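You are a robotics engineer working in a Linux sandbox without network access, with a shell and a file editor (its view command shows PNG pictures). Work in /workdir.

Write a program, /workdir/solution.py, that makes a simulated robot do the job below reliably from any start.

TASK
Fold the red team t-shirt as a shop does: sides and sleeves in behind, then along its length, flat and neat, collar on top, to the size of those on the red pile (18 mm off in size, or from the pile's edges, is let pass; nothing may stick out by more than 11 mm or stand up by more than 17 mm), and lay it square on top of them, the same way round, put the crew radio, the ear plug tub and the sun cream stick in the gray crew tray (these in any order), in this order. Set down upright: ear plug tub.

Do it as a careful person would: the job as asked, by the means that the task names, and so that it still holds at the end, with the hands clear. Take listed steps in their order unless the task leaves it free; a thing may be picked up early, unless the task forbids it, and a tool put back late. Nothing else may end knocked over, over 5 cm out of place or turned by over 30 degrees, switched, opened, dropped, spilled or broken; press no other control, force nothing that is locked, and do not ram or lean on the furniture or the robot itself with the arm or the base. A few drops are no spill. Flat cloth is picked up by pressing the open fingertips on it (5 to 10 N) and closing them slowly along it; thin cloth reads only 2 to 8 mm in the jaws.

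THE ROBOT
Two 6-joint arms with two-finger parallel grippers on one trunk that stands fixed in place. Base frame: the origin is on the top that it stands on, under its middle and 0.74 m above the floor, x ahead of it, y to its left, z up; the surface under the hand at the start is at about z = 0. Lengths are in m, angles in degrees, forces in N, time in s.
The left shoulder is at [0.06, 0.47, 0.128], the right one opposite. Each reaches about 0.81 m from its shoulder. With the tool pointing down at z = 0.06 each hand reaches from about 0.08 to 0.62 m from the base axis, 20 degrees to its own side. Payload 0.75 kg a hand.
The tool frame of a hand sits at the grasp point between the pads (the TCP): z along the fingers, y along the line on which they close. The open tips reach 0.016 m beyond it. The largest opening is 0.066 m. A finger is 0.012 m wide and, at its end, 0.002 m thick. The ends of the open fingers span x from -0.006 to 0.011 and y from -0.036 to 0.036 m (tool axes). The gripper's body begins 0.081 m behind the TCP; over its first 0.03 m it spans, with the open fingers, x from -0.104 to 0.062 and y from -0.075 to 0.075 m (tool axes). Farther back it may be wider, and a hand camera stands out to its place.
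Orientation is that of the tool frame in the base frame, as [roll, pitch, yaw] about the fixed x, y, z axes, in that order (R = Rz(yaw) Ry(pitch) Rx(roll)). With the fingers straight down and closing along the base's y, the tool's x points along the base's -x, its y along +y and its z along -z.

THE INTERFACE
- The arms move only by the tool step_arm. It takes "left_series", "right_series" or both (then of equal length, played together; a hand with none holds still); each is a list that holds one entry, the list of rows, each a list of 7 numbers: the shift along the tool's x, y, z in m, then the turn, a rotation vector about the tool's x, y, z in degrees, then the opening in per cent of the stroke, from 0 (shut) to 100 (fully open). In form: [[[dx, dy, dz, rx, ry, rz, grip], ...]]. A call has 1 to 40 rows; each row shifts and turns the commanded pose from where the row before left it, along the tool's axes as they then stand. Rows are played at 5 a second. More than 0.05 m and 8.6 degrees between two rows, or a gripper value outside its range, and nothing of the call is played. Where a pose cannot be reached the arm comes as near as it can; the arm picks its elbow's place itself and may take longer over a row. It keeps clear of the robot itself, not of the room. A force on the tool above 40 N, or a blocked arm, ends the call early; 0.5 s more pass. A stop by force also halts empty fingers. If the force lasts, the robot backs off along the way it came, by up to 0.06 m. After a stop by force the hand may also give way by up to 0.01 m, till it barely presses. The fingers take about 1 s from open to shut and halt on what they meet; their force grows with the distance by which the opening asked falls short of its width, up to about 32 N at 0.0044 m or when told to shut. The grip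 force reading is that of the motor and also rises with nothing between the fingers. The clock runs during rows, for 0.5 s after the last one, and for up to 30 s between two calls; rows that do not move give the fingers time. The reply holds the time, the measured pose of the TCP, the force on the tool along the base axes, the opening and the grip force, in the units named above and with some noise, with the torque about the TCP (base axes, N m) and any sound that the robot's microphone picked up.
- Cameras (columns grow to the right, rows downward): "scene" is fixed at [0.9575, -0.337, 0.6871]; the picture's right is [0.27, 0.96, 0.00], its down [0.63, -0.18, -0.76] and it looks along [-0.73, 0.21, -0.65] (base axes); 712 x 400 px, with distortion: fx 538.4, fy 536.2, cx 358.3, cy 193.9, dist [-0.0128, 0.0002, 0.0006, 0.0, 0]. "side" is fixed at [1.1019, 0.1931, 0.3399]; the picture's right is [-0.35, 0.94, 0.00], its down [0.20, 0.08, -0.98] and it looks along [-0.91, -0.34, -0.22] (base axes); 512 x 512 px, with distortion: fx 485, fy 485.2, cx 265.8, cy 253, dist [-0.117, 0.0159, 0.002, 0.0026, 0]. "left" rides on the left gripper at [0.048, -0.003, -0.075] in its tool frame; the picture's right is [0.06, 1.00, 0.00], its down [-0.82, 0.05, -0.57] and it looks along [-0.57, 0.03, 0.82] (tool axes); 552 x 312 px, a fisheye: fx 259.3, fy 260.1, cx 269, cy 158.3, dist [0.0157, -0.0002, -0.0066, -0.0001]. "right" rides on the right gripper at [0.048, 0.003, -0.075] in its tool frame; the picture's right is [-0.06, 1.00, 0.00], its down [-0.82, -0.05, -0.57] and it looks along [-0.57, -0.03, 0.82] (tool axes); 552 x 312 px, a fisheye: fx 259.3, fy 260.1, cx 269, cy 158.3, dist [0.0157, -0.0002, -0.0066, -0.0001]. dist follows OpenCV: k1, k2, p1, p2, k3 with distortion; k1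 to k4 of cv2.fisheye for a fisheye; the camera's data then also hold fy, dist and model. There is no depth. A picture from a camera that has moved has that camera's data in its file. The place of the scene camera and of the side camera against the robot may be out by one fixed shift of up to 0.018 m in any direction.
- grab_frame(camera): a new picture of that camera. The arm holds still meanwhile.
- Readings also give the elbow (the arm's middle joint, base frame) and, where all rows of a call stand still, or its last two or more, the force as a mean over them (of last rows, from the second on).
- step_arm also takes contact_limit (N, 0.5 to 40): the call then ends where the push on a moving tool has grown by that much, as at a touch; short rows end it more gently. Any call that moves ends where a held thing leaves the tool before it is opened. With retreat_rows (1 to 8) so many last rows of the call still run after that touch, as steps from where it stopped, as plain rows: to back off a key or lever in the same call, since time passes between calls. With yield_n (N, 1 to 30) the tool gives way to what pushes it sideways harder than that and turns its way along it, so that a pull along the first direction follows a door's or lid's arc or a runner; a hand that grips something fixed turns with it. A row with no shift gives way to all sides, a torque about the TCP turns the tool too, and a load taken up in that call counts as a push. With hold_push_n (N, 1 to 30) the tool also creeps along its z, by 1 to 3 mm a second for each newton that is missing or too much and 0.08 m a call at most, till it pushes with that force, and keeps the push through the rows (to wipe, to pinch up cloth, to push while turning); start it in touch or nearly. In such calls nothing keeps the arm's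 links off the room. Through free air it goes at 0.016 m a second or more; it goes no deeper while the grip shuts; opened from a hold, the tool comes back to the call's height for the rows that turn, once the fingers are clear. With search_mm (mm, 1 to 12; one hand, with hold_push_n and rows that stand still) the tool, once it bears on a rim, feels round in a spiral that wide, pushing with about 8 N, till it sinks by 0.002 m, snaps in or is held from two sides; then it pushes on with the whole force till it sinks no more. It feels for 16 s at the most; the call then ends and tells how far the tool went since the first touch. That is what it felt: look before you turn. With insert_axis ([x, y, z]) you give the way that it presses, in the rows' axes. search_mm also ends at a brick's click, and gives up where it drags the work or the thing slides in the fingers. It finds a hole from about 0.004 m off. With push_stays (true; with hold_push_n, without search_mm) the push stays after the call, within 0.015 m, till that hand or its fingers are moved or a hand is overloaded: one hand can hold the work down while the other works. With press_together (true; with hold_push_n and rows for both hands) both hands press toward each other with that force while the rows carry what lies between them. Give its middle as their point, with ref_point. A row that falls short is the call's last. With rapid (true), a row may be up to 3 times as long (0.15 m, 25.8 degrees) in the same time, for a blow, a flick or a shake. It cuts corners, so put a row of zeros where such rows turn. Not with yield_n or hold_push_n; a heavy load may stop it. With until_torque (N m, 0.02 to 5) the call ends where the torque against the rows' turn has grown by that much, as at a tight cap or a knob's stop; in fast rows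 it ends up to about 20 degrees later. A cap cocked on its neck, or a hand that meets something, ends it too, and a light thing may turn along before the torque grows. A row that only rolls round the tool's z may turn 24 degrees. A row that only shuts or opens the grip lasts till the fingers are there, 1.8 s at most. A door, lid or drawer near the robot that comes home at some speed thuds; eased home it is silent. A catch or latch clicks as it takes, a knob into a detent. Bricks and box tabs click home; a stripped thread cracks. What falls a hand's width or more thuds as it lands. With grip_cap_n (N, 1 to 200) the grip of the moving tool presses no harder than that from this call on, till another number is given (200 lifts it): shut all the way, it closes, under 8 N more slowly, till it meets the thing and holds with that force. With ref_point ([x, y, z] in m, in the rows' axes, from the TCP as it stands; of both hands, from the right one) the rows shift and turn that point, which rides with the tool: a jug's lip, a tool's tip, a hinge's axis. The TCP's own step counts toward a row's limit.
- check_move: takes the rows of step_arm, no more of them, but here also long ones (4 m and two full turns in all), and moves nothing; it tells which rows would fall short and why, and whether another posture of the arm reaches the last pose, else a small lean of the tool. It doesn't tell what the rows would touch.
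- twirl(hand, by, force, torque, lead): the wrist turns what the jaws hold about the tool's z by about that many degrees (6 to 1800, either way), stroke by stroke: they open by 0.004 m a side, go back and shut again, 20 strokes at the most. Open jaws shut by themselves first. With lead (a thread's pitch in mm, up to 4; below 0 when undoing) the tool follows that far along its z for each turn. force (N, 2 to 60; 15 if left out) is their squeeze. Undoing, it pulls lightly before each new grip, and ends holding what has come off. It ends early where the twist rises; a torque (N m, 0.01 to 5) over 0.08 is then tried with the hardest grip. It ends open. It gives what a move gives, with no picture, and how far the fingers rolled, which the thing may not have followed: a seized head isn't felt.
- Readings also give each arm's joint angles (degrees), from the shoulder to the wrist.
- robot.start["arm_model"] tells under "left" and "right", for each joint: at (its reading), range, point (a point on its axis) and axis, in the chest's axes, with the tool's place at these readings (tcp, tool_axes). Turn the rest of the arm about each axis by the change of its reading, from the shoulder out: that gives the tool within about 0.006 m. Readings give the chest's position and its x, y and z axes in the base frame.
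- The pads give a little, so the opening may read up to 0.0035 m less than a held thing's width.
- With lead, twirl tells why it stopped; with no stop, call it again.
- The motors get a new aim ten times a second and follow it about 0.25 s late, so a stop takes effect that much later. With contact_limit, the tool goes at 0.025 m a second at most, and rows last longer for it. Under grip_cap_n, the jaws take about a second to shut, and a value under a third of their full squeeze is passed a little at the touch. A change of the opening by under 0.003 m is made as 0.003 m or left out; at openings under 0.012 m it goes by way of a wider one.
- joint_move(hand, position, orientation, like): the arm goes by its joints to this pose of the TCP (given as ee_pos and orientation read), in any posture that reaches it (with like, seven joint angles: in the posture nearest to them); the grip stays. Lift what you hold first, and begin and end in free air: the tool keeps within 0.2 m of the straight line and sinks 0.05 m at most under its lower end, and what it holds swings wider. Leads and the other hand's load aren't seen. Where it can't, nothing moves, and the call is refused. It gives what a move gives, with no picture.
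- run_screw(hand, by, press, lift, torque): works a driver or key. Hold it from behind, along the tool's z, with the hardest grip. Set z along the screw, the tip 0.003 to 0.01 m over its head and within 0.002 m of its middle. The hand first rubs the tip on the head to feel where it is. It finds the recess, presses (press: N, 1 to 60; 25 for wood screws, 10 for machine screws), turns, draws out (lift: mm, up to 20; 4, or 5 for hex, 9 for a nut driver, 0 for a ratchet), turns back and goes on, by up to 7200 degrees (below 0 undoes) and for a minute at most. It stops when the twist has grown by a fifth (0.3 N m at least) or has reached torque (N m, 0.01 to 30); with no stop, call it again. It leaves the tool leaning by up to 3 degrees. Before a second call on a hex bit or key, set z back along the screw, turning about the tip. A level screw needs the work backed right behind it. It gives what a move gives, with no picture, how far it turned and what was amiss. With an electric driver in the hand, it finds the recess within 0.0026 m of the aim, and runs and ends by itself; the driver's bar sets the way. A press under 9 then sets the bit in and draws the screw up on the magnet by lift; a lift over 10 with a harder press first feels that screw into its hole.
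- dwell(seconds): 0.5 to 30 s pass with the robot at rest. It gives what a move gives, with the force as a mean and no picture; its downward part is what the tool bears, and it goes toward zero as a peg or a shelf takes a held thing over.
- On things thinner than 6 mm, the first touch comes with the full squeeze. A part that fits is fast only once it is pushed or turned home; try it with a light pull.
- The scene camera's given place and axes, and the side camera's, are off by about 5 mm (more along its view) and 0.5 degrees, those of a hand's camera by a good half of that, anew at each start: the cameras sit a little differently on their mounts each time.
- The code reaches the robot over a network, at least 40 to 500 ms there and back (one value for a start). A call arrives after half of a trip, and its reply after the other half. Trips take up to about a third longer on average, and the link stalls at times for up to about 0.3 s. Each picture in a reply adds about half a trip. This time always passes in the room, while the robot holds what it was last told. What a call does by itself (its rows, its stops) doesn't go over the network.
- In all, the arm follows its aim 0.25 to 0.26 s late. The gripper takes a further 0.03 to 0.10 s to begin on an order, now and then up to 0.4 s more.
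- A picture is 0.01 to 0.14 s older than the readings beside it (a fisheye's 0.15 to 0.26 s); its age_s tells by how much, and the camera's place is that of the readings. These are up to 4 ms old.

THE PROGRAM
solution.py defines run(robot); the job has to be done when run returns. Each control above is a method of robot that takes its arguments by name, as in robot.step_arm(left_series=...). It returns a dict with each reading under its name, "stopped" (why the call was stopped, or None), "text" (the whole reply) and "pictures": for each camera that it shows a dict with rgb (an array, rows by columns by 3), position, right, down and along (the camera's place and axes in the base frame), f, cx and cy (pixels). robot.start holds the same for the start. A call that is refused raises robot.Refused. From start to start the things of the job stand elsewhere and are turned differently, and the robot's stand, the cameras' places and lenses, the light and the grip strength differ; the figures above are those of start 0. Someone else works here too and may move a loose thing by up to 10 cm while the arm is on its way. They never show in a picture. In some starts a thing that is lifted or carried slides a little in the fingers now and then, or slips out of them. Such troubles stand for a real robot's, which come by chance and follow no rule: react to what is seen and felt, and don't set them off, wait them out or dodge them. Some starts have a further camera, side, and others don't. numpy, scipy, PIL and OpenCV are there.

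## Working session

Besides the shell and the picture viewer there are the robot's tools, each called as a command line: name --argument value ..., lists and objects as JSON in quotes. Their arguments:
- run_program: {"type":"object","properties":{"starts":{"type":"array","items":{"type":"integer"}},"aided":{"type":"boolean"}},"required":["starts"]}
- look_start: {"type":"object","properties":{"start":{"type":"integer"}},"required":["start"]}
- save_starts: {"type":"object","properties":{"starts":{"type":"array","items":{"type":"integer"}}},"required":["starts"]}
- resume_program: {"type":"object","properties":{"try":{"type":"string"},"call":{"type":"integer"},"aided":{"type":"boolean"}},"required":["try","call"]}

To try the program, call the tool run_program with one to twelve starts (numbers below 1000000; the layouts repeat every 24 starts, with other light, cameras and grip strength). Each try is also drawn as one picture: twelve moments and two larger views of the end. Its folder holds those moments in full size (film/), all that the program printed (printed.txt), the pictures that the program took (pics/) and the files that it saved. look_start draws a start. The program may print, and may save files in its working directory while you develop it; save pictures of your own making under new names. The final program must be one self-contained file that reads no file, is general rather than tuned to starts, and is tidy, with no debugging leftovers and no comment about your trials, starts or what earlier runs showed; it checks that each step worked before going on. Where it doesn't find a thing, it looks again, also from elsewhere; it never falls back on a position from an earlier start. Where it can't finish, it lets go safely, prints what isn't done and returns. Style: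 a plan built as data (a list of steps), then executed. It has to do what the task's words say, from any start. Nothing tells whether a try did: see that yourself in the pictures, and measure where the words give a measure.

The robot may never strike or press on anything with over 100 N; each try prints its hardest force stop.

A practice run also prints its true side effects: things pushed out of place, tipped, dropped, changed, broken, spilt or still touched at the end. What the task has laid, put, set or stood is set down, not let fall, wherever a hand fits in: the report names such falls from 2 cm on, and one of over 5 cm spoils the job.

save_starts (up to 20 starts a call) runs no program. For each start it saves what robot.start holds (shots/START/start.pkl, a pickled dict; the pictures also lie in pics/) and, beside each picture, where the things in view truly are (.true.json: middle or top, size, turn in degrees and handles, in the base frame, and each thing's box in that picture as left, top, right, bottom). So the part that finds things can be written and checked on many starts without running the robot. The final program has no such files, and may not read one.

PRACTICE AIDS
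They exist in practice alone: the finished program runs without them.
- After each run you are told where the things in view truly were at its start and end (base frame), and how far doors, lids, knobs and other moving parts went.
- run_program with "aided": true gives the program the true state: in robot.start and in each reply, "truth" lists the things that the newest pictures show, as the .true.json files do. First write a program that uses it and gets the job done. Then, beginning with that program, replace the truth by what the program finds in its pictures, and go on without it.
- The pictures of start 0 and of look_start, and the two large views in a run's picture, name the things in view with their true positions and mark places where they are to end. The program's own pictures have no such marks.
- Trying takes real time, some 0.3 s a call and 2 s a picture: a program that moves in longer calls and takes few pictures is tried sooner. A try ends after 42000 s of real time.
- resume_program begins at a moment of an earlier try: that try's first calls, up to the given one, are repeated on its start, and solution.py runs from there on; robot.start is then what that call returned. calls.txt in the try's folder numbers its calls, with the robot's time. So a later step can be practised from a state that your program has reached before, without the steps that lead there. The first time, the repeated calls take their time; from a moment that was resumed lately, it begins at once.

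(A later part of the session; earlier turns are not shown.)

```bash
cd /workdir; cat src/00_head.py src/10_geometry.py src/20_arm.py
```

```text
"""Fold the team t-shirt, lay it on the pile and put the crew's things in the tray."""
import re
from collections import namedtuple
from dataclasses import astuple, dataclass, field, replace
from itertools import takewhile

import cv2
import numpy as np
from scipy import ndimage, optimize
from scipy.spatial.transform import Rotation

HANDS = ("left", "right")
UP = np.array([0.0, 0.0, 1.0])


class Failed(Exception):
    """A step did not work."""


class Moved(Failed):
    """A thing has been moved since it was last seen, so the step has to begin again."""


# ---------------------------------------------------------------- geometry

def turn(vector):
    """Rotation matrix of a rotation vector in degrees."""
    return cv2.Rodrigues(np.radians(np.asarray(vector, float)))[0]


def turn_of(matrix):
    """Rotation vector in degrees of a rotation matrix."""
    return Rotation.from_matrix(matrix).as_rotvec(degrees=True)


def heading(yaw):
    """Level unit vector that points yaw degrees to the left of straight ahead."""
    return np.array([np.cos(np.radians(yaw)), np.sin(np.radians(yaw)), 0.0])


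def unit(vector):
    return vector / (np.linalg.norm(vector, axis=-1, keepdims=True) + 1e-12)


def tool_axes(yaw=0.0, lean=0.0, roll=0.0):
    """Fingers down and the camera facing yaw; the tips lean ahead of it and roll to its left."""
    return turn(UP * yaw) @ turn([roll, 0, 0]) @ turn([0, -lean, 0]) @ np.diag([-1.0, 1.0, -1.0])


@dataclass
class Frame:
    """A place and a direction on the table: u runs along yaw, v to its left."""
    x: float
    y: float
    yaw: float

    def at(self, u, v, z=0.0):
        return np.array([self.x, self.y, z]) + u * heading(self.yaw) + v * heading(self.yaw + 90)

    def shifted(self, u, v=0.0):
        return Frame(*self.at(u, v)[:2], self.yaw)

    def to_table(self, points):
        return np.asarray(points) @ turn(UP * self.yaw)[:2, :2].T + [self.x, self.y]

    def to_own(self, points):
        return (np.asarray(points)[..., :2] - [self.x, self.y]) @ turn(UP * self.yaw)[:2, :2]


def off_by(frame, goal, along, aside, turned):
    """The squares of how far a frame is from a goal, each in units of what may pass."""
    return ((np.r_[goal.to_own(frame.at(0, 0)), frame.yaw - goal.yaw] / [along, aside, turned]) ** 2).sum()


def side_distances(points, polygon):
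    """The distance from each point to each side of a polygon."""
    sides = np.roll(polygon, -1, 0) - polygon
    offsets = points[:, None] - polygon[None]
    along = np.clip((offsets * sides).sum(-1) / ((sides ** 2).sum(-1) + 1e-12), 0, 1)
    return np.linalg.norm(offsets - along[..., None] * sides, axis=-1)


def points_along(polygon, count=100):
    """Evenly spaced points round a polygon."""
    closed = np.vstack([polygon, polygon[:1]])
    way = np.r_[0, np.cumsum(np.linalg.norm(np.diff(closed, axis=0), axis=1))]
    return np.stack([np.interp(np.arange(count) * way[-1] / count, way, column) for column in closed.T], 1)


def robust_fit(residuals_for, start, spread, scales):
    """Gauss-Newton fit with a Cauchy loss, held to start by a prior of the given spread.

    residuals_for(x) pairs up the data at x and returns the residual function for these pairs.
    """
    x, spread = np.array(start, float), np.asarray(spread, float)
    for scale in scales:
        residuals = residuals_for(x)
        r = residuals(x)
        jacobian = np.stack([(residuals(x + step) - r) * 1e3 for step in np.diag(spread * 1e-3)], 1)
        weighted = jacobian.T / (1 + (r / scale) ** 2) / max(scale, 1.0) ** 2
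        x -= spread * np.linalg.solve(weighted @ jacobian + np.eye(len(x)), weighted @ r + (x - start) / spread)
    return x, residuals_for(x)(x)


# ---------------------------------------------------------------- arms

UPPER_ARM, ELBOW_OFFSET, FOREARM, HAND = 0.306, 11.31, 0.300, 0.200
TIP = 0.016                     # fingertips beyond the TCP
STROKE = 0.066
WRIST_REACH = 0.594             # from the shoulder, short of a stretched arm
BASE_CLEARANCE = 0.18           # of the gripper's body from the shoulder's axis
ROW_TIME, ROW_SHIFT, ROW_TURN, ROWS_PER_CALL = 0.2, 0.049, 8.4, 40
TRAVEL = 0.22                   # speed through free air

# Where a hand is to be: the point between the fingertips, the tool's axes, the opening.
Pose = namedtuple("Pose", "tip axes opening", defaults=(None, None, None))
Stop = namedtuple("Stop", "reason rows_left")


class Arm:
    """One arm: its kinematics, the errors of its readings, and the sag and friction of its joints."""

    # Joint offsets (degrees), shift of the base, shift and turn of the camera on its mount.
    ERROR_SPREAD = np.array([0.7, 0.4, 0.5, 2, 2, 4, 0.005, 0.002, 0.002, 0.002, 0.002, 0.002, 0.3, 0.3, 0.3])

    def __init__(self, name):
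        self.name = name
        self.side = 1 if name == "left" else -1
        self.shoulder = np.array([0.06, 0.47 * self.side, 0.128])
        self.rest_pose = Pose(np.array([0.24, 0.36 * self.side, 0.24]), tool_axes(), STROKE)
        self.errors = np.zeros(len(self.ERROR_SPREAD))
        self.aim = None             # the TCP pose that the robot was last told
        self.aim_guessed = True
        self.pose = None            # the true pose that this aim is meant to give
        self.trend = np.zeros(6)    # the way in which each joint last moved, -1 to 1

    def forward(self, q):
        """TCP and tool axes for joint angles in degrees."""
        waist = turn(UP * q[0])
        forearm = waist @ turn([0, q[1] + q[2], 0])
        axes = forearm @ turn(UP * q[3]) @ turn([0, q[4], 0]) @ turn(UP * q[5])
        upper = waist @ turn([0, q[1] + ELBOW_OFFSET, 0])
        return self.shoulder + UPPER_ARM * upper[:, 2] + FOREARM * forearm[:, 2] + HAND * axes[:, 2], axes

    def inverse(self, tcp, axes):
        wrist = tcp - HAND * axes[:, 2] - self.shoulder
        bend = np.arccos(np.clip((wrist @ wrist - UPPER_ARM ** 2 - FOREARM ** 2) / (2 * UPPER_ARM * FOREARM), -1, 1))
        upper = (np.arctan2(np.hypot(*wrist[:2]), wrist[2])
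                 - np.arctan2(FOREARM * np.sin(bend), UPPER_ARM + FOREARM * np.cos(bend)))
        waist, upper, bend = np.degrees([np.arctan2(wrist[1], wrist[0]), upper, bend])
        m = (turn(UP * waist) @ turn([0, upper + bend, 0])).T @ axes
        wrist_angles = np.arctan2(m[1, 2], m[0, 2]), np.arccos(np.clip(m[2, 2], -1, 1)), np.arctan2(m[2, 1], -m[2, 0])
        return np.array([waist, upper - ELBOW_OFFSET, bend + ELBOW_OFFSET, *np.degrees(wrist_angles)])

    def read(self, reply):
        """TCP and tool axes as the motors tell them."""
        return (np.array(reply[self.name + "_ee_pos"]),
                Rotation.from_euler("xyz", reply[self.name + "_orientation"], degrees=True).as_matrix())

    def true_tcp(self, q, errors=None):
        errors = self.errors if errors is None else errors
        tcp, axes = self.forward(q + errors[:6])
        return tcp + errors[6:9], axes

    def true_pose(self, reply):
        tcp, axes = self.true_tcp(self.inverse(*self.read(reply)))
        return Pose(tcp + TIP * axes[:, 2], axes, reply[self.name + "_width"])

    def joints_for(self, pose):
        return self.inverse(pose.tip - TIP * pose.axes[:, 2] - self.errors[6:9], pose.axes) - self.errors[:6]

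    def stretch(self, tip, axes):
        return np.linalg.norm(tip - (TIP + HAND) * axes[:, 2] - self.errors[6:9] - self.shoulder)

    def reaches(self, pose):
        """Whether a pose near the table is within the arm's stretch and clear of its base."""
        body = pose.tip - 0.1 * pose.axes[:, 2] - self.shoulder
        return self.stretch(pose.tip, pose.axes) < WRIST_REACH and np.hypot(*body[:2]) > BASE_CLEARANCE

    def within_reach(self, pose):
        """The pose, tilted about the fingertips just as far as it takes to reach it."""
        axes, outward = pose.axes, unit(pose.tip - self.shoulder)
        for _ in range(360):
            if self.stretch(pose.tip, axes) <= WRIST_REACH:
                return pose._replace(axes=axes)
            axes = turn(0.25 * unit(np.cross(axes[:, 2], outward))) @ axes
        raise Failed(f"the {self.name} hand cannot reach {np.round(pose.tip, 2)}")

    def lean_to_reach(self, tip, yaw):
        """The least lean with which the fingertips get to tip, or else come nearest."""
        return min(range(46), key=lambda lean: max(self.stretch(tip, tool_axes(yaw, lean)), WRIST_REACH - 0.008))

    def aim_for(self, q):
        """The TCP pose to command so that the joints come to rest at q despite sag and friction."""
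        upper, forearm = np.sin(np.radians([q[1] + ELBOW_OFFSET, q[1] + q[2]]))
        direction = self.forward(q)[1][:, 2]
        ahead, aside = direction @ heading(q[0]), direction @ heading(q[0] + 90)
        sag = np.array([0, 0.16 + 0.8 * upper + 0.63 * forearm + 0.18 * ahead, 0.28 * forearm + 0.2 * ahead,
                        -0.45 * aside * forearm, 0, 0])
        friction = np.array([0.07, 0.12 + 0.5 * abs(sag[1]), 0.28 + 0.3 * abs(sag[2]), 0.13, 0.18, 0.14])
        return self.forward(q - sag + friction * self.trend)

    def row_to(self, pose):
        """The step_arm row that leads to pose; the arm's state is carried on to it."""
        q = self.joints_for(pose)
        self.trend = np.clip(self.trend + (q - self.joints_for(self.pose)) / 0.1, -1, 1)
        tcp, axes = self.aim_for(q)
        shift, rotation = self.aim[1].T @ (tcp - self.aim[0]), turn_of(self.aim[1].T @ axes)
        shift *= min(1.0, ROW_SHIFT / (np.linalg.norm(shift) + 1e-12))
        rotation *= min(1.0, ROW_TURN / (np.linalg.norm(rotation) + 1e-12))
        self.aim, self.pose = (self.aim[0] + self.aim[1] @ shift, self.aim[1] @ turn(rotation)), pose
        return [float(value) for value in (*shift, *rotation, np.clip(100 * pose.opening / STROKE, 0, 100))]


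def between(a, b, share):
    return Pose(a.tip + share * (b.tip - a.tip), a.axes @ turn(share * turn_of(a.axes.T @ b.axes)), b.opening)


class Rig:
    """The robot, moved by true fingertip poses in the base frame."""

    def __init__(self, robot):
        self.robot = robot
        self.reply = robot.start
        self.arms = {name: Arm(name) for name in HANDS}
        self.scene_errors = np.zeros(6)
        for arm in self.arms.values():
            self.resume_from_reading(arm)

    def resume_from_reading(self, arm):
        opening = arm.pose.opening if arm.pose else self.width(arm.name)
        arm.trend, arm.pose = np.zeros(6), arm.true_pose(self.reply)._replace(opening=opening)
        arm.aim, arm.aim_guessed = arm.aim_for(arm.inverse(*arm.read(self.reply))), True

    def where(self, hand):
        return self.arms[hand].true_pose(self.reply)

    def width(self, hand):
        return self.reply[hand + "_width"]

    def jump(self, hand, pose):
        """Go through free air by the joints, which also makes the commanded pose known exactly."""
        arm = self.arms[hand]
        joints = arm.joints_for(pose)
        tcp, axes = arm.forward(joints)
        angles = Rotation.from_matrix(axes).as_euler("xyz", degrees=True)
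        try:
            self.reply = self.robot.joint_move(hand=hand, position=tcp.tolist(), orientation=angles.tolist(),
                                               like=np.insert(joints, 2, 0).tolist())
        except self.robot.Refused:
            return self.move({hand: [pose._replace(opening=None)]}, speed=TRAVEL)
        arm.aim, arm.aim_guessed, arm.trend = (tcp, axes), False, np.zeros(6)
        arm.pose = pose._replace(opening=arm.pose.opening)
        if self.reply["stopped"]:
            self.resume_from_reading(arm)
            raise Failed(f"the {hand} arm was stopped: {self.reply['stopped']}")

    def route(self, ways, speed=0.15, turn_speed=35.0, rest=0, start=None):
        """One pose a row for each hand, straight from way point to way point, the hands in step.

        What a way point leaves out stays as it was.
        """
        rows = {hand: [start[hand][-1] if start else self.arms[hand].pose] for hand in ways}
        for points in zip(*ways.values()):
            legs = {hand: (rows[hand][-1], Pose(*(old if new is None else new
                                                  for old, new in zip(rows[hand][-1], point))))
                    for hand, point in zip(ways, points)}
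            seconds = max(max(np.linalg.norm(b.tip - a.tip) / speed,
                              np.linalg.norm(turn_of(a.axes.T @ b.axes)) / turn_speed) for a, b in legs.values())
            count = max(1, int(np.ceil(seconds / ROW_TIME - 0.01)))
            for hand, (a, b) in legs.items():
                rows[hand] += [between(a, b, (i + 1) / count) for i in range(count)]
        return {hand: (start[hand] if start else []) + poses[1:] + poses[-1:] * rest for hand, poses in rows.items()}

    def play(self, rows, **options):
        """Play one pose a row. Returns the Stop if the robot ends early."""
        rows = {hand: [self.arms[hand].within_reach(pose) for pose in poses] for hand, poses in rows.items()}
        for first in range(0, len(next(iter(rows.values()))), ROWS_PER_CALL):
            series = {hand + "_series": [[self.arms[hand].row_to(pose) for pose in poses[first:first + ROWS_PER_CALL]]]
                      for hand, poses in rows.items()}
            self.reply = self.robot.step_arm(**series, **options)
            reason = self.reply["stopped"] or ("out of reach" if "out of reach" in self.reply["text"] else None)
            if reason:
                for hand in rows:
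                    self.resume_from_reading(self.arms[hand])
                row = re.search(r"row (\d+)", reason)
                played = first + max(1, int(row[1]) - 1 if row else 0)
                return Stop(reason, {hand: poses[played:] for hand, poses in rows.items()})
        return None

    def run(self, rows, **options):
        stop = self.play(rows, **options)
        if stop:
            raise Failed(f"the move ended early: {stop.reason}")

    def move(self, ways, **pace):
        self.run(self.route(ways, **pace))

    def park(self, hands=HANDS):
        self.move({hand: [self.arms[hand].rest_pose] for hand in hands}, speed=TRAVEL)
        for hand in hands:
            if self.arms[hand].aim_guessed:
                self.jump(hand, self.arms[hand].rest_pose)

    def look(self, camera):
        picture = self.robot.grab_frame(camera=camera)["pictures"][camera]
        return View(self, camera, picture)
```

```bash
cd /workdir; cat src/30_vision.py src/40_calibrate.py
```

```text
# ---------------------------------------------------------------- pictures

Colour = namedtuple("Colour", "hue hue_spread saturation value dark_channel contrast")
RED = Colour(-3, 13, (0.36, 1), (0.15, 2), 1, 1.25)
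ORANGE = Colour(18, 7, (0.5, 1), (0.25, 2), 2, 1.7)
YELLOW = Colour(49, 10, (0.45, 1), (0.3, 2), 2, 1.3)
BLUE = Colour(225, 25, (0.33, 1), (0.16, 2), 0, 1.7)
GRAY = Colour(222, 45, (0.04, 0.25), (0.22, 0.8), 1, 1.15)


class View:
    """A picture with its camera, whose place is corrected by what is known of the errors."""

    def __init__(self, rig, camera, picture):
        self.rig, self.camera, self.picture = rig, camera, picture
        rgb = cv2.GaussianBlur(picture["rgb"].astype(np.float32), (0, 0), 0.8)
        self.rgb = rgb / np.median(rgb[rgb.min(-1) >= np.percentile(rgb.min(-1), 85)], 0)   # the table is white
        self.hsv = cv2.cvtColor(self.rgb, cv2.COLOR_RGB2HSV)
        self.given = (np.asarray(picture["position"], float),
                      np.column_stack([picture["right"], picture["down"], picture["along"]]))
        if camera in HANDS:
            arm = rig.arms[camera]
            tcp, axes = arm.read(rig.reply)
            self.joints = arm.inverse(tcp, axes)
            self.given = axes.T @ (self.given[0] - tcp), axes.T @ self.given[1]
        self.focal = np.array([picture["f"], picture.get("fy", picture["f"])])
        self.centre = np.array([picture["cx"], picture["cy"]])
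        self.lens = np.asarray(picture.get("dist", np.zeros(5)), float)
        self.fisheye = picture.get("model") == "fisheye"

    def place(self, errors=None):
        """The camera's true position and axes."""
        position, axes = self.given
        if self.camera not in HANDS:
            errors = self.rig.scene_errors if errors is None else errors
            return position + errors[:3], axes @ turn(errors[3:])
        arm = self.rig.arms[self.camera]
        errors = arm.errors if errors is None else errors
        tcp, tool = arm.true_tcp(self.joints, errors)
        return tcp + tool @ (position + errors[9:12]), tool @ turn(errors[12:15]) @ axes

    def rays(self, pixels):
        """Unit rays through pixels, in the camera's axes."""
        flat = (np.asarray(pixels, float).reshape(-1, 2) - self.centre) / self.focal
        if not len(flat):
            return np.zeros((0, 3))
        if not self.fisheye:
            flat = cv2.undistortPoints(flat[:, None], np.eye(3), self.lens)[:, 0]
            return unit(np.c_[flat, np.ones(len(flat))])
        angle = radius = np.linalg.norm(flat, axis=1)
        for _ in range(6):
            angle = radius / np.polyval([*self.lens[3::-1], 1], angle ** 2)
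        return np.c_[unit(flat) * np.sin(angle)[:, None], np.cos(angle)]

    def pixels(self, points):
        """Pixels of points in the base frame; far outside the picture for those behind the camera."""
        position, axes = self.place()
        own = (np.asarray(points, float) - position) @ axes
        angle = np.arctan2(np.linalg.norm(own[..., :2], axis=-1), own[..., 2])[..., None]
        if self.fisheye:
            flat = unit(own[..., :2]) * angle * np.polyval([*self.lens[3::-1], 1], angle ** 2)
        else:
            k1, k2, p1, p2, k3 = self.lens
            a, b = np.moveaxis(own[..., :2] / np.maximum(own[..., 2:], 1e-3), -1, 0)
            r2 = a * a + b * b
            gain = np.polyval([k3, k2, k1, 1], r2)
            flat = np.stack([a * gain + 2 * p1 * a * b + p2 * (r2 + 2 * a * a),
                             b * gain + 2 * p2 * a * b + p1 * (r2 + 2 * b * b)], -1)
        return np.where(angle < (1.3 if self.fisheye else 0.85), flat * self.focal + self.centre, -1e4)

    def on_level(self, rays, z, errors=None):
        """Where rays meet the level z."""
        position, axes = self.place(errors)
        rays = rays @ axes.T
        return position[:2] + rays[:, :2] * ((z - position[2]) / np.minimum(rays[:, 2], -0.02))[:, None]

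    def sample(self, image, points):
        """Values of an image of this view at points of the base frame; 0 outside it."""
        pixels = self.pixels(points).astype(np.float32)
        return cv2.remap(image.astype(np.float32), pixels[..., 0], pixels[..., 1], cv2.INTER_LINEAR)

    def pale(self):
        return (self.hsv[..., 1] < 0.2) & (self.hsv[..., 2] > 0.45)

    def mask(self, colour):
        """Where the picture has this colour, with what the colour encloses."""
        hue, saturation, value = np.moveaxis(self.hsv, -1, 0)
        inside = np.abs((hue - colour.hue + 180) % 360 - 180) < colour.hue_spread
        for level, (low, high) in ((saturation, colour.saturation), (value, colour.value)):
            inside &= (low <= level) & (level <= high)
        return ndimage.binary_fill_holes(ndimage.binary_opening(inside))

    def edge(self, colour):
        """Pixels, to a fraction, where a colour ends against something paler, and their outward ways."""
        mask = self.mask(colour)
        contours = cv2.findContours(mask.astype(np.uint8), cv2.RETR_EXTERNAL, cv2.CHAIN_APPROX_NONE)[0]
        pixels = np.vstack([np.zeros((0, 2), int)] + [c[:, 0] for c in contours if len(c) > 30])
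        slope = np.gradient(cv2.GaussianBlur(mask.astype(np.float32), (0, 0), 2.0))
        outward = -unit(np.stack(slope[::-1], -1)[pixels[:, 1], pixels[:, 0]])
        steps = np.arange(-5, 6.01, 0.25)
        across = pixels[:, None] + steps[:, None] * outward[:, None]
        light = ndimage.map_coordinates(self.rgb[..., colour.dark_channel], [across[..., 1], across[..., 0]], order=1)
        inside, outside = light[:, :8], light[:, -10:]
        clear = ((outside.mean(1) > np.maximum(0.33, colour.contrast * inside.mean(1))) & (inside.min(1) > 0)
                 & (outside.min(1) > 0.8 * outside.mean(1)))
        rise = np.gradient(light, axis=1)
        rise = np.maximum(rise - 0.5 * rise.max(1, keepdims=True), 0)
        return (pixels + outward * ((rise * steps).sum(1) / (rise.sum(1) + 1e-9))[:, None])[clear], outward[clear]


def look_from(rig, poses):
    """Bring the hands to these poses and take a picture with each."""
    rig.move({hand: [pose] for hand, pose in poses.items()}, speed=TRAVEL, rest=2)
    return [rig.look(hand) for hand in poses]


# ---------------------------------------------------------------- outlines
# An outline has one row for each corner, clockwise as seen from above:
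# its place, and the lowest and highest level at which the thing is that wide.

Fit = namedtuple("Fit", "values misfit seen")


def prism(corners, low, high):
    return np.c_[corners, np.broadcast_to([low, high], (len(corners), 2))]


def placed(outline, frame):
    return np.c_[frame.to_table(outline[:, :2]), outline[:, 2:]]


def match_outline(views, colour, outline, yaws, taken=()):
    """The rough place of a large thing and how well it matches there, 1 at best.

    It is not sought inside the outlines that other things have taken.
    """
    step, corner, half = 0.005, np.array([-0.5, -1.2]), 110
    x, y = np.meshgrid(corner[0] + step * np.arange(360), corner[1] + step * np.arange(480), indexing="ij")
    grid = np.stack([x, y, np.full_like(x, outline[:, 3].mean())], -1)
    evidence = np.clip(sum(view.sample(np.where(view.mask(colour), 1, -1 * view.pale()), grid) for view in views), -1, 1)

    def filled(image, cells, value):
        return cv2.fillPoly(image, [np.round(cells[:, ::-1]).astype(np.int32)], value)

    for other in taken:
        filled(evidence, (other[:, :2] - corner) / step, -1)
    matches = []
    for yaw in yaws:
        inside = filled(np.zeros((2 * half, 2 * half), np.float32), placed(outline, Frame(0, 0, yaw))[:, :2] / step + half, 1)
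        template = 2 * inside - cv2.dilate(inside, np.ones((9, 9), np.uint8))
        scores = cv2.matchTemplate(evidence, template, cv2.TM_CCORR) / np.abs(template).sum()
        cell = np.array(np.unravel_index(scores.argmax(), scores.shape))
        matches.append((Frame(*(corner + step * (cell + half)), yaw), scores.max()))
    return max(matches, key=lambda match: match[1])


def fit_outline(views, colour, outline_for, start, spread):
    """Fit the values of outline_for to where the colour ends in the views.

    Also gives the median misfit in mm and the share of the outline that is seen where it should be.
    """
    level, edges = outline_for(start)[:, 2:].mean(), []
    for view in views:
        pixels, outward = view.edge(colour)
        rays = view.rays(pixels)
        points = view.on_level(rays, level)
        outward = unit(view.on_level(view.rays(pixels + outward), level) - points)
        keep = rays @ view.place()[1][2] < -0.5
        edges.append((view, rays[keep], points[keep], outward[keep]))

    def normals(outline):
        return unit(np.roll(outline, -1, 0) - outline)[:, 1::-1] * [-1, 1]

    def pairs_at(values):
        outline = outline_for(values)
        levels = np.minimum(outline, np.roll(outline, -1, 0))[:, 2:]
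        sides, crossings = [], []
        for view, rays, points, outward in edges:
            distances = side_distances(points, outline[:, :2]) + (outward @ normals(outline[:, :2]).T < 0.7)
            keep, side = distances.min(1) < 0.035, distances.argmin(1)
            sides.append(side[keep])
            crossings.append(np.stack([view.on_level(rays[keep], z) for z in levels[side[keep]].T], 1))
        return np.concatenate(sides), np.concatenate(crossings)

    def residuals_for(values):
        side, crossings = pairs_at(values)

        def residuals(values):
            corners = outline_for(values)[:, :2]
            return 1000 * ((crossings - corners[side, None]) * normals(corners)[side, None]).sum(-1).min(1)
        return residuals

    values, misfit = robust_fit(residuals_for, start, spread, [20, 20, 14, 10, 7, 5, 4, 3, 2, 2, 1.5, 1.5])
    close = pairs_at(values)[1][np.abs(misfit) < 4].reshape(-1, 2)
    if len(close) < 20:
        return Fit(values, np.inf, 0.0)
    gaps = np.linalg.norm(points_along(outline_for(values)[:, :2])[:, None] - close, axis=-1).min(1)
    return Fit(values, np.median(np.abs(misfit)), np.mean(gaps < 0.006))


def fit_place(views, colour, outline, guess):
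    """Fit a rigid outline. The fit's values are its frame."""
    fit = fit_outline(views, colour, lambda values: placed(outline, Frame(*values)), astuple(guess), [0.03, 0.03, 20])
    return fit._replace(values=Frame(*fit.values))


# ---------------------------------------------------------------- the shirt as it lies

# One half of the shirt's pattern: u from the collar's tips to the hem, v across.
HALF_PATTERN = np.array([(0.0175, 0), (0.0155, 0.0241), (0.0088, 0.0469), (0, 0.0573), (0.0125, 0.0705),
                         (0.0503, 0.1688), (0.1198, 0.2854), (0.2239, 0.2199), (0.2067, 0.182), (0.5036, 0.182)])
SHIRT_LENGTH, BODY_HALF_WIDTH = HALF_PATTERN[-1]
SLEEVE_HALF_WIDTH = HALF_PATTERN[:, 1].max()
SHOULDER_U = 0.025
CLOTH_Z = 0.003
FOLD_HEIGHT = 0.016


@dataclass
class Shirt:
    """The shirt on a level, with its frame between the collar's tips.

    edges holds for each side that is folded in (1 left, -1 right) how far its fold lies
    from the frame's axis at the shoulder, half way down and at the far end.
    """
    frame: Frame
    length: float = SHIRT_LENGTH
    edges: dict = field(default_factory=dict)
    skew: float = 0.0
    level: float = 0.0

    def stations(self):
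        return np.linspace(SHOULDER_U, self.length, 3)

    def edge(self, side, u):
        return np.interp(u, self.stations(), self.edges[side])

    def own_outline(self):
        doubled = self.length < 0.75 * SHIRT_LENGTH
        halves = []
        for side in (1, -1):
            half = prism(HALF_PATTERN, CLOTH_Z, CLOTH_Z)
            if side in self.edges:
                top = FOLD_HEIGHT * (2 if doubled else 1) - 0.006
                half = np.vstack([half[:5], prism(np.c_[self.stations(), self.edges[side]], 0.006, top)])
            half[-1, 0] = self.length + side * self.skew
            halves.append(half * [1, side, 1, 1] + [0, 0, self.level, self.level])
        return np.vstack([halves[0], halves[1][:0:-1]])

    def outline(self):
        return placed(self.own_outline(), self.frame)

    def values(self):
        return np.concatenate([astuple(self.frame), [self.length, self.skew], *self.edges.values()])

    def with_values(self, values):
        return replace(self, frame=Frame(*values[:3]), length=values[3], skew=values[4],
                       edges=dict(zip(self.edges, values[5:].reshape(-1, 3))))

    def centred(self):
        """The same shirt with its axis midway between two side folds."""
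        if len(self.edges) < 2:
            return self
        line = np.polyfit(self.stations(), (self.edges[1] - self.edges[-1]) / 2, 1)
        frame = Frame(*self.frame.at(0, line[1])[:2], self.frame.yaw + np.degrees(line[0]))
        edges = {side: edge - side * np.polyval(line, self.stations()) for side, edge in self.edges.items()}
        return replace(self, frame=frame, edges=edges, skew=self.skew + line[0] * self.edges[1][-1])


def fit_shirt(views, guess):
    """Fit the place and the folds of a shirt. The fit's values are that shirt."""
    spread = [0.02, 0.02, 4, 0.02, 0.004] + [0.008] * 3 * len(guess.edges)
    fit = fit_outline(views, RED, lambda values: guess.with_values(values).outline(), guess.values(), spread)
    return fit._replace(values=guess.with_values(fit.values).centred())


def find_shirt(job, expected):
    """Look at the shirt from both sides, and from elsewhere if need be, and note how it lies."""
    rig, views = job.rig, []
    for shift, height, yaw in ((0, 0.22, 90), (-0.08, 0.26, 50), (0.06, 0.18, 100)):
        poses = {}
        for hand, arm in rig.arms.items():
            v = 0.06 + (expected.edges[arm.side][1] if arm.side in expected.edges else BODY_HALF_WIDTH)
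            poses[hand] = Pose(expected.frame.at(expected.length / 2 + shift, arm.side * v, height),
                               tool_axes(expected.frame.yaw - arm.side * yaw, 8), STROKE)
        views += look_from(rig, poses)
        fit = fit_shirt(views, expected)
        if fit.seen < 0.6:
            yaws = expected.frame.yaw + np.arange(-20, 21, 4)
            frame, _ = match_outline(views, RED, expected.own_outline(), yaws, [placed(PILE_OUTLINE, job.pile)])
            fit = fit_shirt(views, replace(expected, frame=frame))
        if fit.seen >= 0.6:
            job.shirt = fit.values
            return job.shirt
    raise Failed("the shirt does not have the outline that it should have")


# ---------------------------------------------------------------- calibration on the open shirt

# Looks for the left hand, mirrored for the right: u, v, height, yaw, lean, roll.
SEARCH_LOOKS = [(0.20, 0.18, 0.24, -20, -10, 0), (0.34, 0.24, 0.26, -60, -5, 0), (0.20, 0.36, 0.28, 0, -10, 0)]
CALIBRATION_LOOKS = [(0.10, 0.14, 0.22, 0, -15, 0), (0.16, 0.20, 0.13, 35, 0, 0), (0.05, 0.06, 0.08, 0, 0, 0),
                     (0.16, 0.16, 0.12, -40, 0, 22), (0.26, 0.20, 0.17, -85, 0, 0), (0.36, 0.22, 0.10, -110, 10, 0),
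                     (0.38, 0.16, 0.09, -20, 15, -20), (0.30, 0.14, 0.18, 10, 5, 0)]


def look_with_each_hand(rig, frame, looks):
    views = []
    for hand, arm in rig.arms.items():
        for u, v, z, yaw, lean, roll in looks:
            axes = tool_axes(frame.yaw + yaw * arm.side, lean, roll * arm.side)
            views += look_from(rig, {hand: Pose(frame.at(u, v * arm.side, z), axes, STROKE)})
        rig.park([hand])
    return views


def calibrate(rig, views, rough):
    """Fit the open shirt's frame and the errors of both arms and the scene camera to the shirt's outline."""
    count, pattern = len(Arm.ERROR_SPREAD), Shirt(rough).own_outline()[:, :2]
    share = {"left": slice(3, 3 + count), "right": slice(3 + count, 3 + 2 * count), "scene": slice(3 + 2 * count, None)}
    edges = [(view, view.rays(view.edge(RED)[0][::4])) for view in views]

    def residuals_for(x):
        pairs = []
        for view, rays in edges:
            errors = x[share[view.camera]]
            distances = side_distances(Frame(*x[:3]).to_own(view.on_level(rays, CLOTH_Z, errors)), pattern)
            keep = (distances.min(1) < 0.04) & (rays @ view.place(errors)[1][2] < -0.35)
            pairs.append((view, rays[keep], distances.argmin(1)[keep]))

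        def residuals(x):
            corners = np.c_[Frame(*x[:3]).to_table(pattern), np.full(len(pattern), CLOTH_Z)]
            out = []
            for view, rays, side in pairs:
                position, axes = view.place(x[share[view.camera]])
                planes = unit(np.cross(corners - position, np.roll(corners, -1, 0) - position)) @ axes
                out.append((rays * planes[side]).sum(1) * view.focal[0])
            return np.concatenate(out)
        return residuals

    spread = np.r_[0.05, 0.05, 5, Arm.ERROR_SPREAD, Arm.ERROR_SPREAD, [0.012] * 3, [0.5] * 3]
    start = np.r_[astuple(rough), np.zeros(len(spread) - 3)]
    x, misfit = robust_fit(residuals_for, start, spread, [16, 16, 12, 8, 8, 6, 4, 4, 3, 2, 2, 1.5, 1, 1, 0.7, 0.7, 0.7])
    if len(misfit) < 400 or np.median(np.abs(misfit)) > 0.5:
        return None
    rig.scene_errors = x[share["scene"]]
    for arm in rig.arms.values():
        joints = arm.joints_for(arm.pose)
        arm.errors = x[share[arm.name]]
        tcp, axes = arm.true_tcp(joints)
        arm.pose = Pose(tcp + TIP * axes[:, 2], axes, arm.pose.opening)
    return Frame(*x[:3])


def find_open_shirt(job):
    rig, base = job.rig, Frame(0, 0, 0)
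    for hand, arm in rig.arms.items():
        rig.jump(hand, arm.rest_pose)
    for look in SEARCH_LOOKS:
        views = [rig.look("scene")] + look_with_each_hand(rig, base, [look])
        rough, score = match_outline(views, RED, Shirt(base).own_outline(), range(-30, 31, 3))
        frame = score > 0.5 and calibrate(rig, views + look_with_each_hand(rig, rough, CALIBRATION_LOOKS), rough)
        if frame:
            job.shirt = Shirt(frame)
            return
    raise Failed("no open shirt is to be seen")
```

```bash
cd /workdir; cat src/50_fold.py src/60_pile.py
```

```text
# ---------------------------------------------------------------- folding

FOLDED_LENGTH = 0.256
FOLD_LINE = np.array([0.100, 0.096])            # from the shirt's axis, at the shoulder and at the hem
FOLDED_EDGE = np.array([0.102, 0.099, 0.099])   # where that side then ends: at the shoulder, half way, at the hem
COLLAR_X = 0.07                 # as near as the hands can work beside the trunk
AXIS_Y = {-1: -0.016, 1: 0.03}  # after each side fold, so that both hands reach the next grips
LAYING_DRAG = np.array([0.025, 0.045])          # keeps the body taut, off the flap, while that is laid
CREEP = 0.016                   # how far a fold ends beyond the fingertips that laid it
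UNROLLING = 0.33                # the share of a drag by which the other side's fold rolls open
CLOTH_IN_JAWS = 0.002


def in_turn(points):
    """Way points that name both hands' poses, as one way for each hand."""
    return {hand: [point[hand] for point in points] for hand in points[0]}


def closing(pose):
    """Rows that shut the fingers slowly. The hand stirs a little, so that no row waits for the fingers."""
    rows = [pose._replace(opening=opening) for opening in np.arange(pose.opening - 0.007, 0.0125, -0.007)]
    return rows + [rows[-1]._replace(opening=0, tip=rows[-1].tip + 0.0002 * (-1) ** i * UP) for i in range(4)]


def work_cloth(rig, rows):
    """Play rows, and tell whether these hands then have cloth.

    One layer that escapes the jaws stops the robot; it goes on as long as they hold more.
    """
    while True:
        stop = rig.play(rows)
        held = all(rig.width(hand) >= CLOTH_IN_JAWS for hand in rows)
        if stop and "left the tool" not in stop.reason:
            raise Failed(f"the move ended early: {stop.reason}")
        if not stop or not held:
            return held
        rows = stop.rows_left


def carry(rig, way, **pace):
    if not work_cloth(rig, rig.route(in_turn(way), **pace)):
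        raise Failed("the shirt has slipped out of the fingers")


def check_unmoved(job, views):
    """Look for the shirt anew if these views have it elsewhere than it was."""
    before = job.shirt
    frame, _ = match_outline(views + [job.rig.look("scene")], RED, before.own_outline(), [before.frame.yaw],
                             [placed(PILE_OUTLINE, job.pile)])
    if np.abs(before.frame.to_own(frame.at(0, 0))).max() > 0.018:
        if np.abs(find_shirt(job, replace(before, frame=frame)).outline() - before.outline()).max() > 0.018:
            raise Moved("the shirt keeps being moved")
        job.shirt = before


def pinch(job, grips, opening):
    """Press the open fingertips on the cloth and close them slowly along it, harder if that brings up nothing."""
    rig = job.rig
    check_unmoved(job, look_from(rig, {hand: Pose(grip.tip + 0.10 * UP, grip.axes, STROKE) for hand, grip in grips.items()}))
    for depth in (0.006, 0.010, 0.015):
        rig.move({hand: [Pose(grip.tip + 0.022 * UP, grip.axes, opening)] for hand, grip in grips.items()}, speed=0.2, rest=1)
        rows = rig.route({hand: [Pose(grip.tip - depth * UP, grip.axes)] for hand, grip in grips.items()}, speed=0.05, rest=1)
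        rows = {hand: poses + closing(poses[-1]) for hand, poses in rows.items()}
        rows = rig.route({hand: [Pose(grip.tip + 0.008 * UP)] for hand, grip in grips.items()}, speed=0.05, rest=1, start=rows)
        if work_cloth(rig, rows):
            return
        grips = {hand: grip for hand, grip in grips.items() if rig.width(hand) < CLOTH_IN_JAWS}
    raise Failed("the cloth does not come up between the fingers")


def leave_fold(rig, outward):
    """Let go of a fold that has been laid down, away from the cloth."""
    rig.move({hand: [Pose(arm.pose.tip + away * outward + rise * UP, None, opening)
                     for away, rise, opening in ((0.004, 0, 0.019), (0.012, 0, 0.026), (0.022, 0.006, None),
                                                 (0.03, 0.03, None), (0.025, 0.12, None))]
              for hand, arm in rig.arms.items()}, speed=0.12)
    rig.park()


def draw_near(job):
    """Slide the open shirt toward the robot under the fingertips, to leave room for the pile beyond it."""
    rig = job.rig
    for _ in range(3):
        frame = job.shirt.frame
        goal = Frame(min(frame.x, COLLAR_X), np.clip(frame.y, 0, 0.1), np.clip(frame.yaw, -2, 2))
        if np.all(np.abs(np.subtract(astuple(frame), astuple(goal))) < [0.015, 0.012, 3]):
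            return
        way = [{hand: Pose(place.at(0.12, 0.12 * arm.side, z), tool_axes(place.yaw), STROKE) for hand, arm in rig.arms.items()}
               for place, z in ((frame, 0.1), (frame, 0.02), (frame, -0.003), (goal, -0.003), (goal, 0.02), (goal, 0.1))]
        rig.move(in_turn(way[:2]), speed=TRAVEL)
        rig.move(in_turn(way[2:5]), speed=0.06)
        rig.move(in_turn(way[5:]), speed=TRAVEL)
        find_shirt(job, Shirt(goal))
    raise Failed("the shirt does not slide")


def fold_side(job, side):
    """Lift the fold line at shoulder and hem till side and sleeve hang, then lay the line outward over them."""
    if not job.shirt.edges:
        draw_near(job)
    rig, shirt, frame = job.rig, job.shirt, job.shirt.frame
    shoulder_u, hem_u = 0.055, SHIRT_LENGTH - 0.039
    drag = max(side * (AXIS_Y[side] - frame.y) - CREEP, *LAYING_DRAG)
    line = FOLD_LINE
    if shirt.edges:
        line = line + np.clip((FOLDED_EDGE - shirt.edges[-side])[::2], -0.008, 0.008) - UNROLLING * (drag - 0.04)
    flap = [SLEEVE_HALF_WIDTH, BODY_HALF_WIDTH] - line
    height, travel = flap + [0.012, 0.035], flap + [0.022, 0.06]
    hands = HANDS[::-side]      # at the shoulder, at the hem
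    spots = [frame.at(u, side * v, CLOTH_Z) for u, v in zip((shoulder_u, hem_u), line)]
    leans = [rig.arms[hand].lean_to_reach(spot, frame.yaw) for hand, spot in zip(hands, spots)]

    def taut(inward, z, slack, roll):
        """Both hands, with the fold line stretched between them."""
        v = side * (line - inward)
        run = np.sqrt((hem_u - shoulder_u + 0.003 - 0.6 * slack) ** 2 - (v[1] - v[0]) ** 2 - (z[1] - z[0]) ** 2)
        tilt, yaw = np.degrees(np.arctan2([z[0] - z[1], v[1] - v[0]], run)) + [0, frame.yaw]
        return {hands[0]: Pose(frame.at(hem_u + slack - run, v[0], z[0]), tool_axes(yaw, leans[0] - tilt)),
                hands[1]: Pose(frame.at(hem_u + slack, v[1], z[1]), tool_axes(yaw, leans[1] - tilt / 2, -side * roll))}

    pinch(job, {hand: Pose(spot, tool_axes(frame.yaw, lean)) for hand, spot, lean in zip(hands, spots, leans)}, 0.04)
    up = [taut((travel - LAYING_DRAG) * share ** 1.6, 0.011 + (height - 0.011) * share, 0.005 * share, 30 * share)
          for share in (0.2, 0.45, 0.72, 1)]
    down = [taut(travel * (1 - out) - LAYING_DRAG, height + (0.013 - height) * sunk, 0.005 * (1 - out), 30 * min(1, 2.4 - 2 * out))
            for out, sunk in ((0.12, 0.14), (0.4, 0.62), (0.6, 0.76), (0.8, 0.88), (1, 1))]
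    carry(rig, up, speed=0.17, rest=1)
    carry(rig, down + [taut(-drag, np.full(2, 0.013), 0, 12)], speed=0.15)
    leave_fold(rig, heading(frame.yaw + side * 90))
    find_shirt(job, replace(shirt, frame=frame.shifted(0, side * (drag + CREEP)), edges={**shirt.edges, side: FOLDED_EDGE}))


# The stroke that gathers the lower half under the upper one: the fold's way along the shirt, and its height.
GATHERING_STROKE = [(-0.025, 0.04), (-0.07, 0.09), (-0.135, 0.118), (-0.235, 0.125), (-0.14, 0.118), (-0.065, 0.08),
                    (-0.028, 0.035), (-0.017, 0.02)]


def across(rig, shirt, frame, along, z, spread=0.0):
    """Both hands on a line across the shirt, each near its side and closing along the shirt."""
    return {hand: Pose(frame.at(along, arm.side * (shirt.edge(arm.side, FOLDED_LENGTH) - 0.02 + spread), z),
                       tool_axes(frame.yaw - 90 * arm.side, 33)) for hand, arm in rig.arms.items()}


def fold_length(job):
    """Lift the shirt across its middle, draw the lower half in behind the upper one and lay the fold down again."""
    rig, shirt, frame = job.rig, job.shirt, job.shirt.frame
    pinch(job, across(rig, shirt, frame, FOLDED_LENGTH, CLOTH_Z), 0.05)
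    carry(rig, [across(rig, shirt, frame, FOLDED_LENGTH + along, z, 0.002) for along, z in GATHERING_STROKE], speed=0.17)
    leave_fold(rig, heading(frame.yaw))
    edges = {side: shirt.edge(side, np.linspace(SHOULDER_U, FOLDED_LENGTH, 3)) + 0.002 for side in shirt.edges}
    find_shirt(job, Shirt(frame.shifted(0.01), FOLDED_LENGTH - 0.01, edges))


# ---------------------------------------------------------------- the pile
# The pile stands where only the left hand reaches. It is pushed to where both do, and back afterwards.

PILE_OUTLINE = prism([(-0.111, 0.094), (-0.088, 0.104), (0.02, 0.104), (0.110, 0.093), (0.116, 0.02), (0.106, -0.096),
                      (-0.04, -0.105), (-0.090, -0.104), (-0.100, -0.089), (-0.119, -0.089)], 0.008, 0.031)
PILE_HEIGHT = 0.041
PILE_OFFSET = 0.005             # of its outline's origin beyond the middle of its top
PILE_GAP = 0.025                # left between the shirt's fold and the pile
# A face to push on: the way in which that moves the pile, how far from its middle the fingertips then are,
# and how far before it they come down.
Face = namedtuple("Face", "way depth gap")
LEFT_FACE, RIGHT_FACE = Face(-93, 0.106, 0.02), Face(95, 0.099, 0.02)
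NEAR_FACE, FAR_FACE = Face(0, 0.122, 0.02), Face(178, 0.127, 0.03)
# A push: its length, the way's bend (1/m) at its start and end, and by how many degrees the way slants to the face.
Push = namedtuple("Push", "length first last slant")
PUSH_STATIONS = 10
FETCHING_PUSH, RETURNING_PUSH = 0.12, 0.19      # the longest between two looks
TURNING_ARM = 0.011             # a push this far beside the middle bends the pile's way by 1/m
# The fingertips push as low as they can, since higher up they climb the pile's sloping sides.
PUSH_CLEARANCE = 0.002
TIP_CORNERS = np.array([-0.002, 0.0085])        # along the tool's x
PILE_LOOKS = [(0.26, 0.45, 0.28, 0), (0.28, 0.28, 0.28, -10), (0.32, 0.58, 0.26, 10)]


def look_over(rig, frame, hand="left"):
    """A picture with all of the pile in it."""
    way = frame.at(0, 0) - rig.arms[hand].shoulder
    yaw, far = np.degrees(np.arctan2(way[1], way[0])), np.clip(np.hypot(*way[:2]) - 0.36, 0, 0.25)
    tip = frame.at(0, 0, 0.28 - 0.12 * far) - (0.08 + 0.36 * far) * heading(yaw)
    return look_from(rig, {hand: Pose(tip, tool_axes(yaw, 92 * far - 15), STROKE)})


def on_pile(shirt, pile):
    """The shirt as it would lie square on the pile."""
    return replace(shirt, frame=pile.shifted(-PILE_OFFSET - shirt.length / 2), level=PILE_HEIGHT)


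def fit_pile(job, views, guess):
    """Fit the pile's frame, by the shirt's outline once that lies on top."""
    if not job.shirt.level:
        return fit_place(views, RED, PILE_OUTLINE, guess)
    fit = fit_shirt(views, on_pile(job.shirt, guess))
    return fit._replace(values=fit.values.frame.shifted(PILE_OFFSET + fit.values.length / 2))


def find_pile(job):
    """Look down on the pile where it is thought to be, or else search for it."""
    rig = job.rig
    taken = [] if job.shirt.level else [job.shirt.outline()]
    for look in [None] * bool(job.pile) + PILE_LOOKS:
        guess = job.pile
        if look:
            views = look_from(rig, {"left": Pose(np.array(look[:3]), tool_axes(look[3], -10), STROKE)})
            guess, score = match_outline(views, RED, PILE_OUTLINE, range(-45, 46, 5), taken)
            if score < 0.45:
                continue
        fit = fit_pile(job, look_over(rig, guess), guess)
        if fit.seen > 0.45:
            job.pile = fit.values
            return job.pile
    raise Failed("the pile is not to be seen")


def note_pile(job):
    job.pile_home = find_pile(job)
    job.rig.park(["left"])


def pushed_along(pile, face, push):
    """The frames through which a push on one face moves the pile."""
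    share = np.linspace(0, 1, PUSH_STATIONS + 1)
    yaws = pile.yaw + np.degrees(push.length * (push.first * share + (push.last - push.first) * share ** 2 / 2))
    way = np.radians((yaws[1:] + yaws[:-1]) / 2 + face.way + push.slant)
    x, y = np.cumsum(np.c_[[pile.x, pile.y], np.stack([np.cos(way), np.sin(way)]) * push.length / PUSH_STATIONS], 1)
    return [Frame(*values) for values in zip(x, y, yaws)]


def plan_push(pile, face, cost):
    """The push whose frames have the least cost, the shorter and straighter the better."""
    def effort(values):
        push = Push(*values)
        return cost(pushed_along(pile, face, push)) + push.length * (1 + (push.first ** 2 + push.last ** 2) / 4 + push.slant ** 2 / 25)

    starts = [(length, first, last, 1) for length in np.arange(0.02, 0.55, 0.04) for first in (-3, -1, 1, 3) for last in (-3, -1, 1, 3)]
    bounds = [(0, 0.55), (-4, 4), (-4, 4), (-7, 7)]
    return Push(*optimize.minimize(effort, min(starts, key=effort), bounds=bounds, method="L-BFGS-B").x)


def at_face(job, hand, face, pile, aside, gap=0.0):
    """The pose with both open fingertips at the foot of a face, or None if that is out of reach."""
    arm, yaw = job.rig.arms[hand], pile.yaw + face.way
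    foot = pile.at(0, 0, PUSH_CLEARANCE + job.push_lift) - (face.depth + gap) * heading(yaw) - aside * heading(yaw + 90)
    best_lean = 18 if face is LEFT_FACE and not job.shirt.level else 28
    for lean in sorted(range(8, 51, 2), key=lambda lean: abs(lean - best_lean)):
        axes = tool_axes(yaw - 180, -lean) if face is FAR_FACE else tool_axes(yaw, lean)
        pose = Pose(foot - min(TIP_CORNERS * axes[2, 0]) * UP, axes, STROKE)
        if arm.reaches(pose):
            return pose
    return None


def pushing_way(job, face, push):
    """The hand that gets farther with a push and its poses, from just before the face on. None if neither reaches."""
    frames = pushed_along(job.pile, face, push)
    best_aside = TURNING_ARM * (push.first + push.last) / 2 + face.depth * np.tan(np.radians(push.slant))
    for aside in np.clip(best_aside + np.array([0, -0.02, 0.02, -0.04, 0.04, -0.07, 0.07]), -0.05, 0.05):
        ways = {hand: list(takewhile(bool, [at_face(job, hand, face, frames[0], aside, face.gap)]
                                     + [at_face(job, hand, face, frame, aside) for frame in frames])) for hand in HANDS}
        hand = max(HANDS, key=lambda hand: len(ways[hand]))
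        if len(ways[hand]) > 3:
            return hand, ways[hand]
    return None


def push_pile(job, face, push, longest):
    """Do the first part of a push and look where the pile has got to."""
    rig, share = job.rig, min(1, longest / max(push.length, 0.001))
    push = push._replace(length=share * push.length, last=push.first + share * (push.last - push.first))
    frames, found = pushed_along(job.pile, face, push), pushing_way(job, face, push)
    if not found:
        raise Failed("no hand reaches the side of the pile")
    hand, (start, *way) = found
    if hand == "right":
        rig.park(["left"])
    rig.move({hand: [start._replace(tip=start.tip + 0.12 * UP), start._replace(tip=start.tip + 0.03 * UP)]}, speed=0.2)
    stop = rig.play(rig.route({hand: [start] + way}, speed=0.08))
    tip = rig.where(hand).tip
    caught = stop and np.linalg.norm(tip - start.tip) < face.gap + 0.03
    job.push_lift = min(job.push_lift + 0.002, 0.006) if caught else 0
    job.pile = frames[min(range(len(way)), key=lambda i: np.linalg.norm(way[i].tip - tip))]
    back = -0.02 * heading(job.pile.yaw + face.way)
    rig.move({hand: [Pose(tip + back + 0.008 * UP), Pose(tip + back + 0.12 * UP)]}, speed=0.2)
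    if hand == "right" or stop:
        rig.park([hand])
    find_pile(job)


def fetch_pile(job):
    """Push the pile round the gathered shirt till it stands in line with it, just beyond its fold."""
    shirt = job.shirt
    job.pile_home = find_pile(job)
    goal = shirt.frame.shifted(shirt.length + PILE_GAP + 0.118)
    keep_clear = points_along(shirt.outline()[:, :2], 40)

    def crowding(frames):
        room = min((np.abs(pile.to_own(keep_clear)) - [0.118, 0.105]).max(1).min() for pile in frames[2::2])
        return (max(0, 0.018 - room) / 0.003) ** 2

    def toward(goal, *passes):
        return lambda frames: off_by(frames[-1], goal, *passes) + crowding(frames)

    corner = Frame(*goal.at(0.004, 0.265)[:2], goal.yaw + 4)
    for _ in range(16):
        along, aside = goal.to_own(job.pile.at(0, 0))
        if along < 0.05 and abs(aside) < 0.008 and abs(job.pile.yaw - goal.yaw) < 4.5:
            return job.rig.park(["left"])
        if aside > 0.285:
            face, cost = LEFT_FACE, toward(corner, 0.04, 0.005, 4)
        elif aside > 0.22 and along < -0.005:
            face, cost = NEAR_FACE, toward(corner, 0.005, 0.03, 3)
        else:
            face, cost = LEFT_FACE if aside > 0 else RIGHT_FACE, toward(goal, 0.012, 0.004, 2)
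        push_pile(job, face, plan_push(job.pile, face, cost), FETCHING_PUSH)
    raise Failed("the pile does not get in line with the shirt")


# The fold's way onto the pile, one point a row: along the pile from its middle, and the height.
# It climbs steeply, so as not to shove the pile's top shirt along, and briskly, so that the side folds stay shut.
LAYING_STROKE = [(-0.152, 0.035), (-0.146, 0.058), (-0.136, 0.083), (-0.124, 0.108), (-0.108, 0.13), (-0.092, 0.15),
                 (-0.076, 0.172), (-0.062, 0.21), (-0.05, 0.249), (-0.019, 0.235), (0.004, 0.205), (0.027, 0.183),
                 (0.047, 0.158), (0.066, 0.132), (0.079, 0.11), (0.089, 0.09), (0.095, 0.075), (0.099, 0.06)]


def lay_on_pile(job):
    """Draw the fold up over the pile to its far edge. The near edge smooths out the lower half."""
    rig, pile = job.rig, job.pile
    shirt = find_shirt(job, job.shirt)
    pinch(job, across(rig, shirt, shirt.frame, shirt.length - 0.014, CLOTH_Z + 0.004), 0.04)
    carry(rig, [across(rig, shirt, pile, along, z, 0.002) for along, z in LAYING_STROKE], speed=0.245, turn_speed=42)
    leave_fold(rig, heading(pile.yaw))
    views = []
    for hand in HANDS:
        views += look_over(rig, pile, hand)
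        rig.park([hand])
    fit = fit_shirt(views, on_pile(replace(shirt, edges=dict.fromkeys(shirt.edges, FOLDED_EDGE), skew=0), pile))
    job.shirt = fit.values
    corners = pile.shifted(-PILE_OFFSET).to_own(job.shirt.outline())
    if fit.seen < 0.5 or np.abs(np.r_[corners.max(0), -corners.min(0)] - [0.122, 0.1075] * 2).max() > 0.018:
        raise Failed("the shirt does not lie square on the pile")


def return_pile(job):
    home = job.pile_home

    def cost(frames):
        return off_by(frames[-1], home, 0.008, 0.008, 4)

    for _ in range(16):
        if off_by(job.pile, home, 0.011, 0.011, 5) < 1:
            break
        beyond_reach = next((way for way in np.arange(0, 0.3, 0.01)
                             if at_face(job, "left", RIGHT_FACE, job.pile.shifted(0, way), 0, RIGHT_FACE.gap)), 0)
        if beyond_reach:
            face, push = RIGHT_FACE, Push(beyond_reach + 0.035, 0.6, 0.6, 3)
        else:
            choices = [(face, plan_push(job.pile, face, cost)) for face in (RIGHT_FACE, FAR_FACE, LEFT_FACE)]
            face, push = min((choice for choice in choices if pushing_way(job, *choice)), default=(RIGHT_FACE, Push(0, 0, 0, 0)),
                             key=lambda choice: cost(pushed_along(job.pile, *choice)))
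            if cost(pushed_along(job.pile, face, push)) > cost([job.pile]) - 0.8:
                break
        # No hand gets at the near face there, so the pile must not be pushed too far in.
        push_pile(job, face, push, max(0.025, 0.7 * push.length) if face is FAR_FACE else RETURNING_PUSH)
    job.rig.park(["left"])
    if np.hypot(job.pile.x - home.x, job.pile.y - home.y) > 0.04 or abs(job.pile.yaw - home.yaw) > 25:
        raise Failed("the pile is not back in its place")
```

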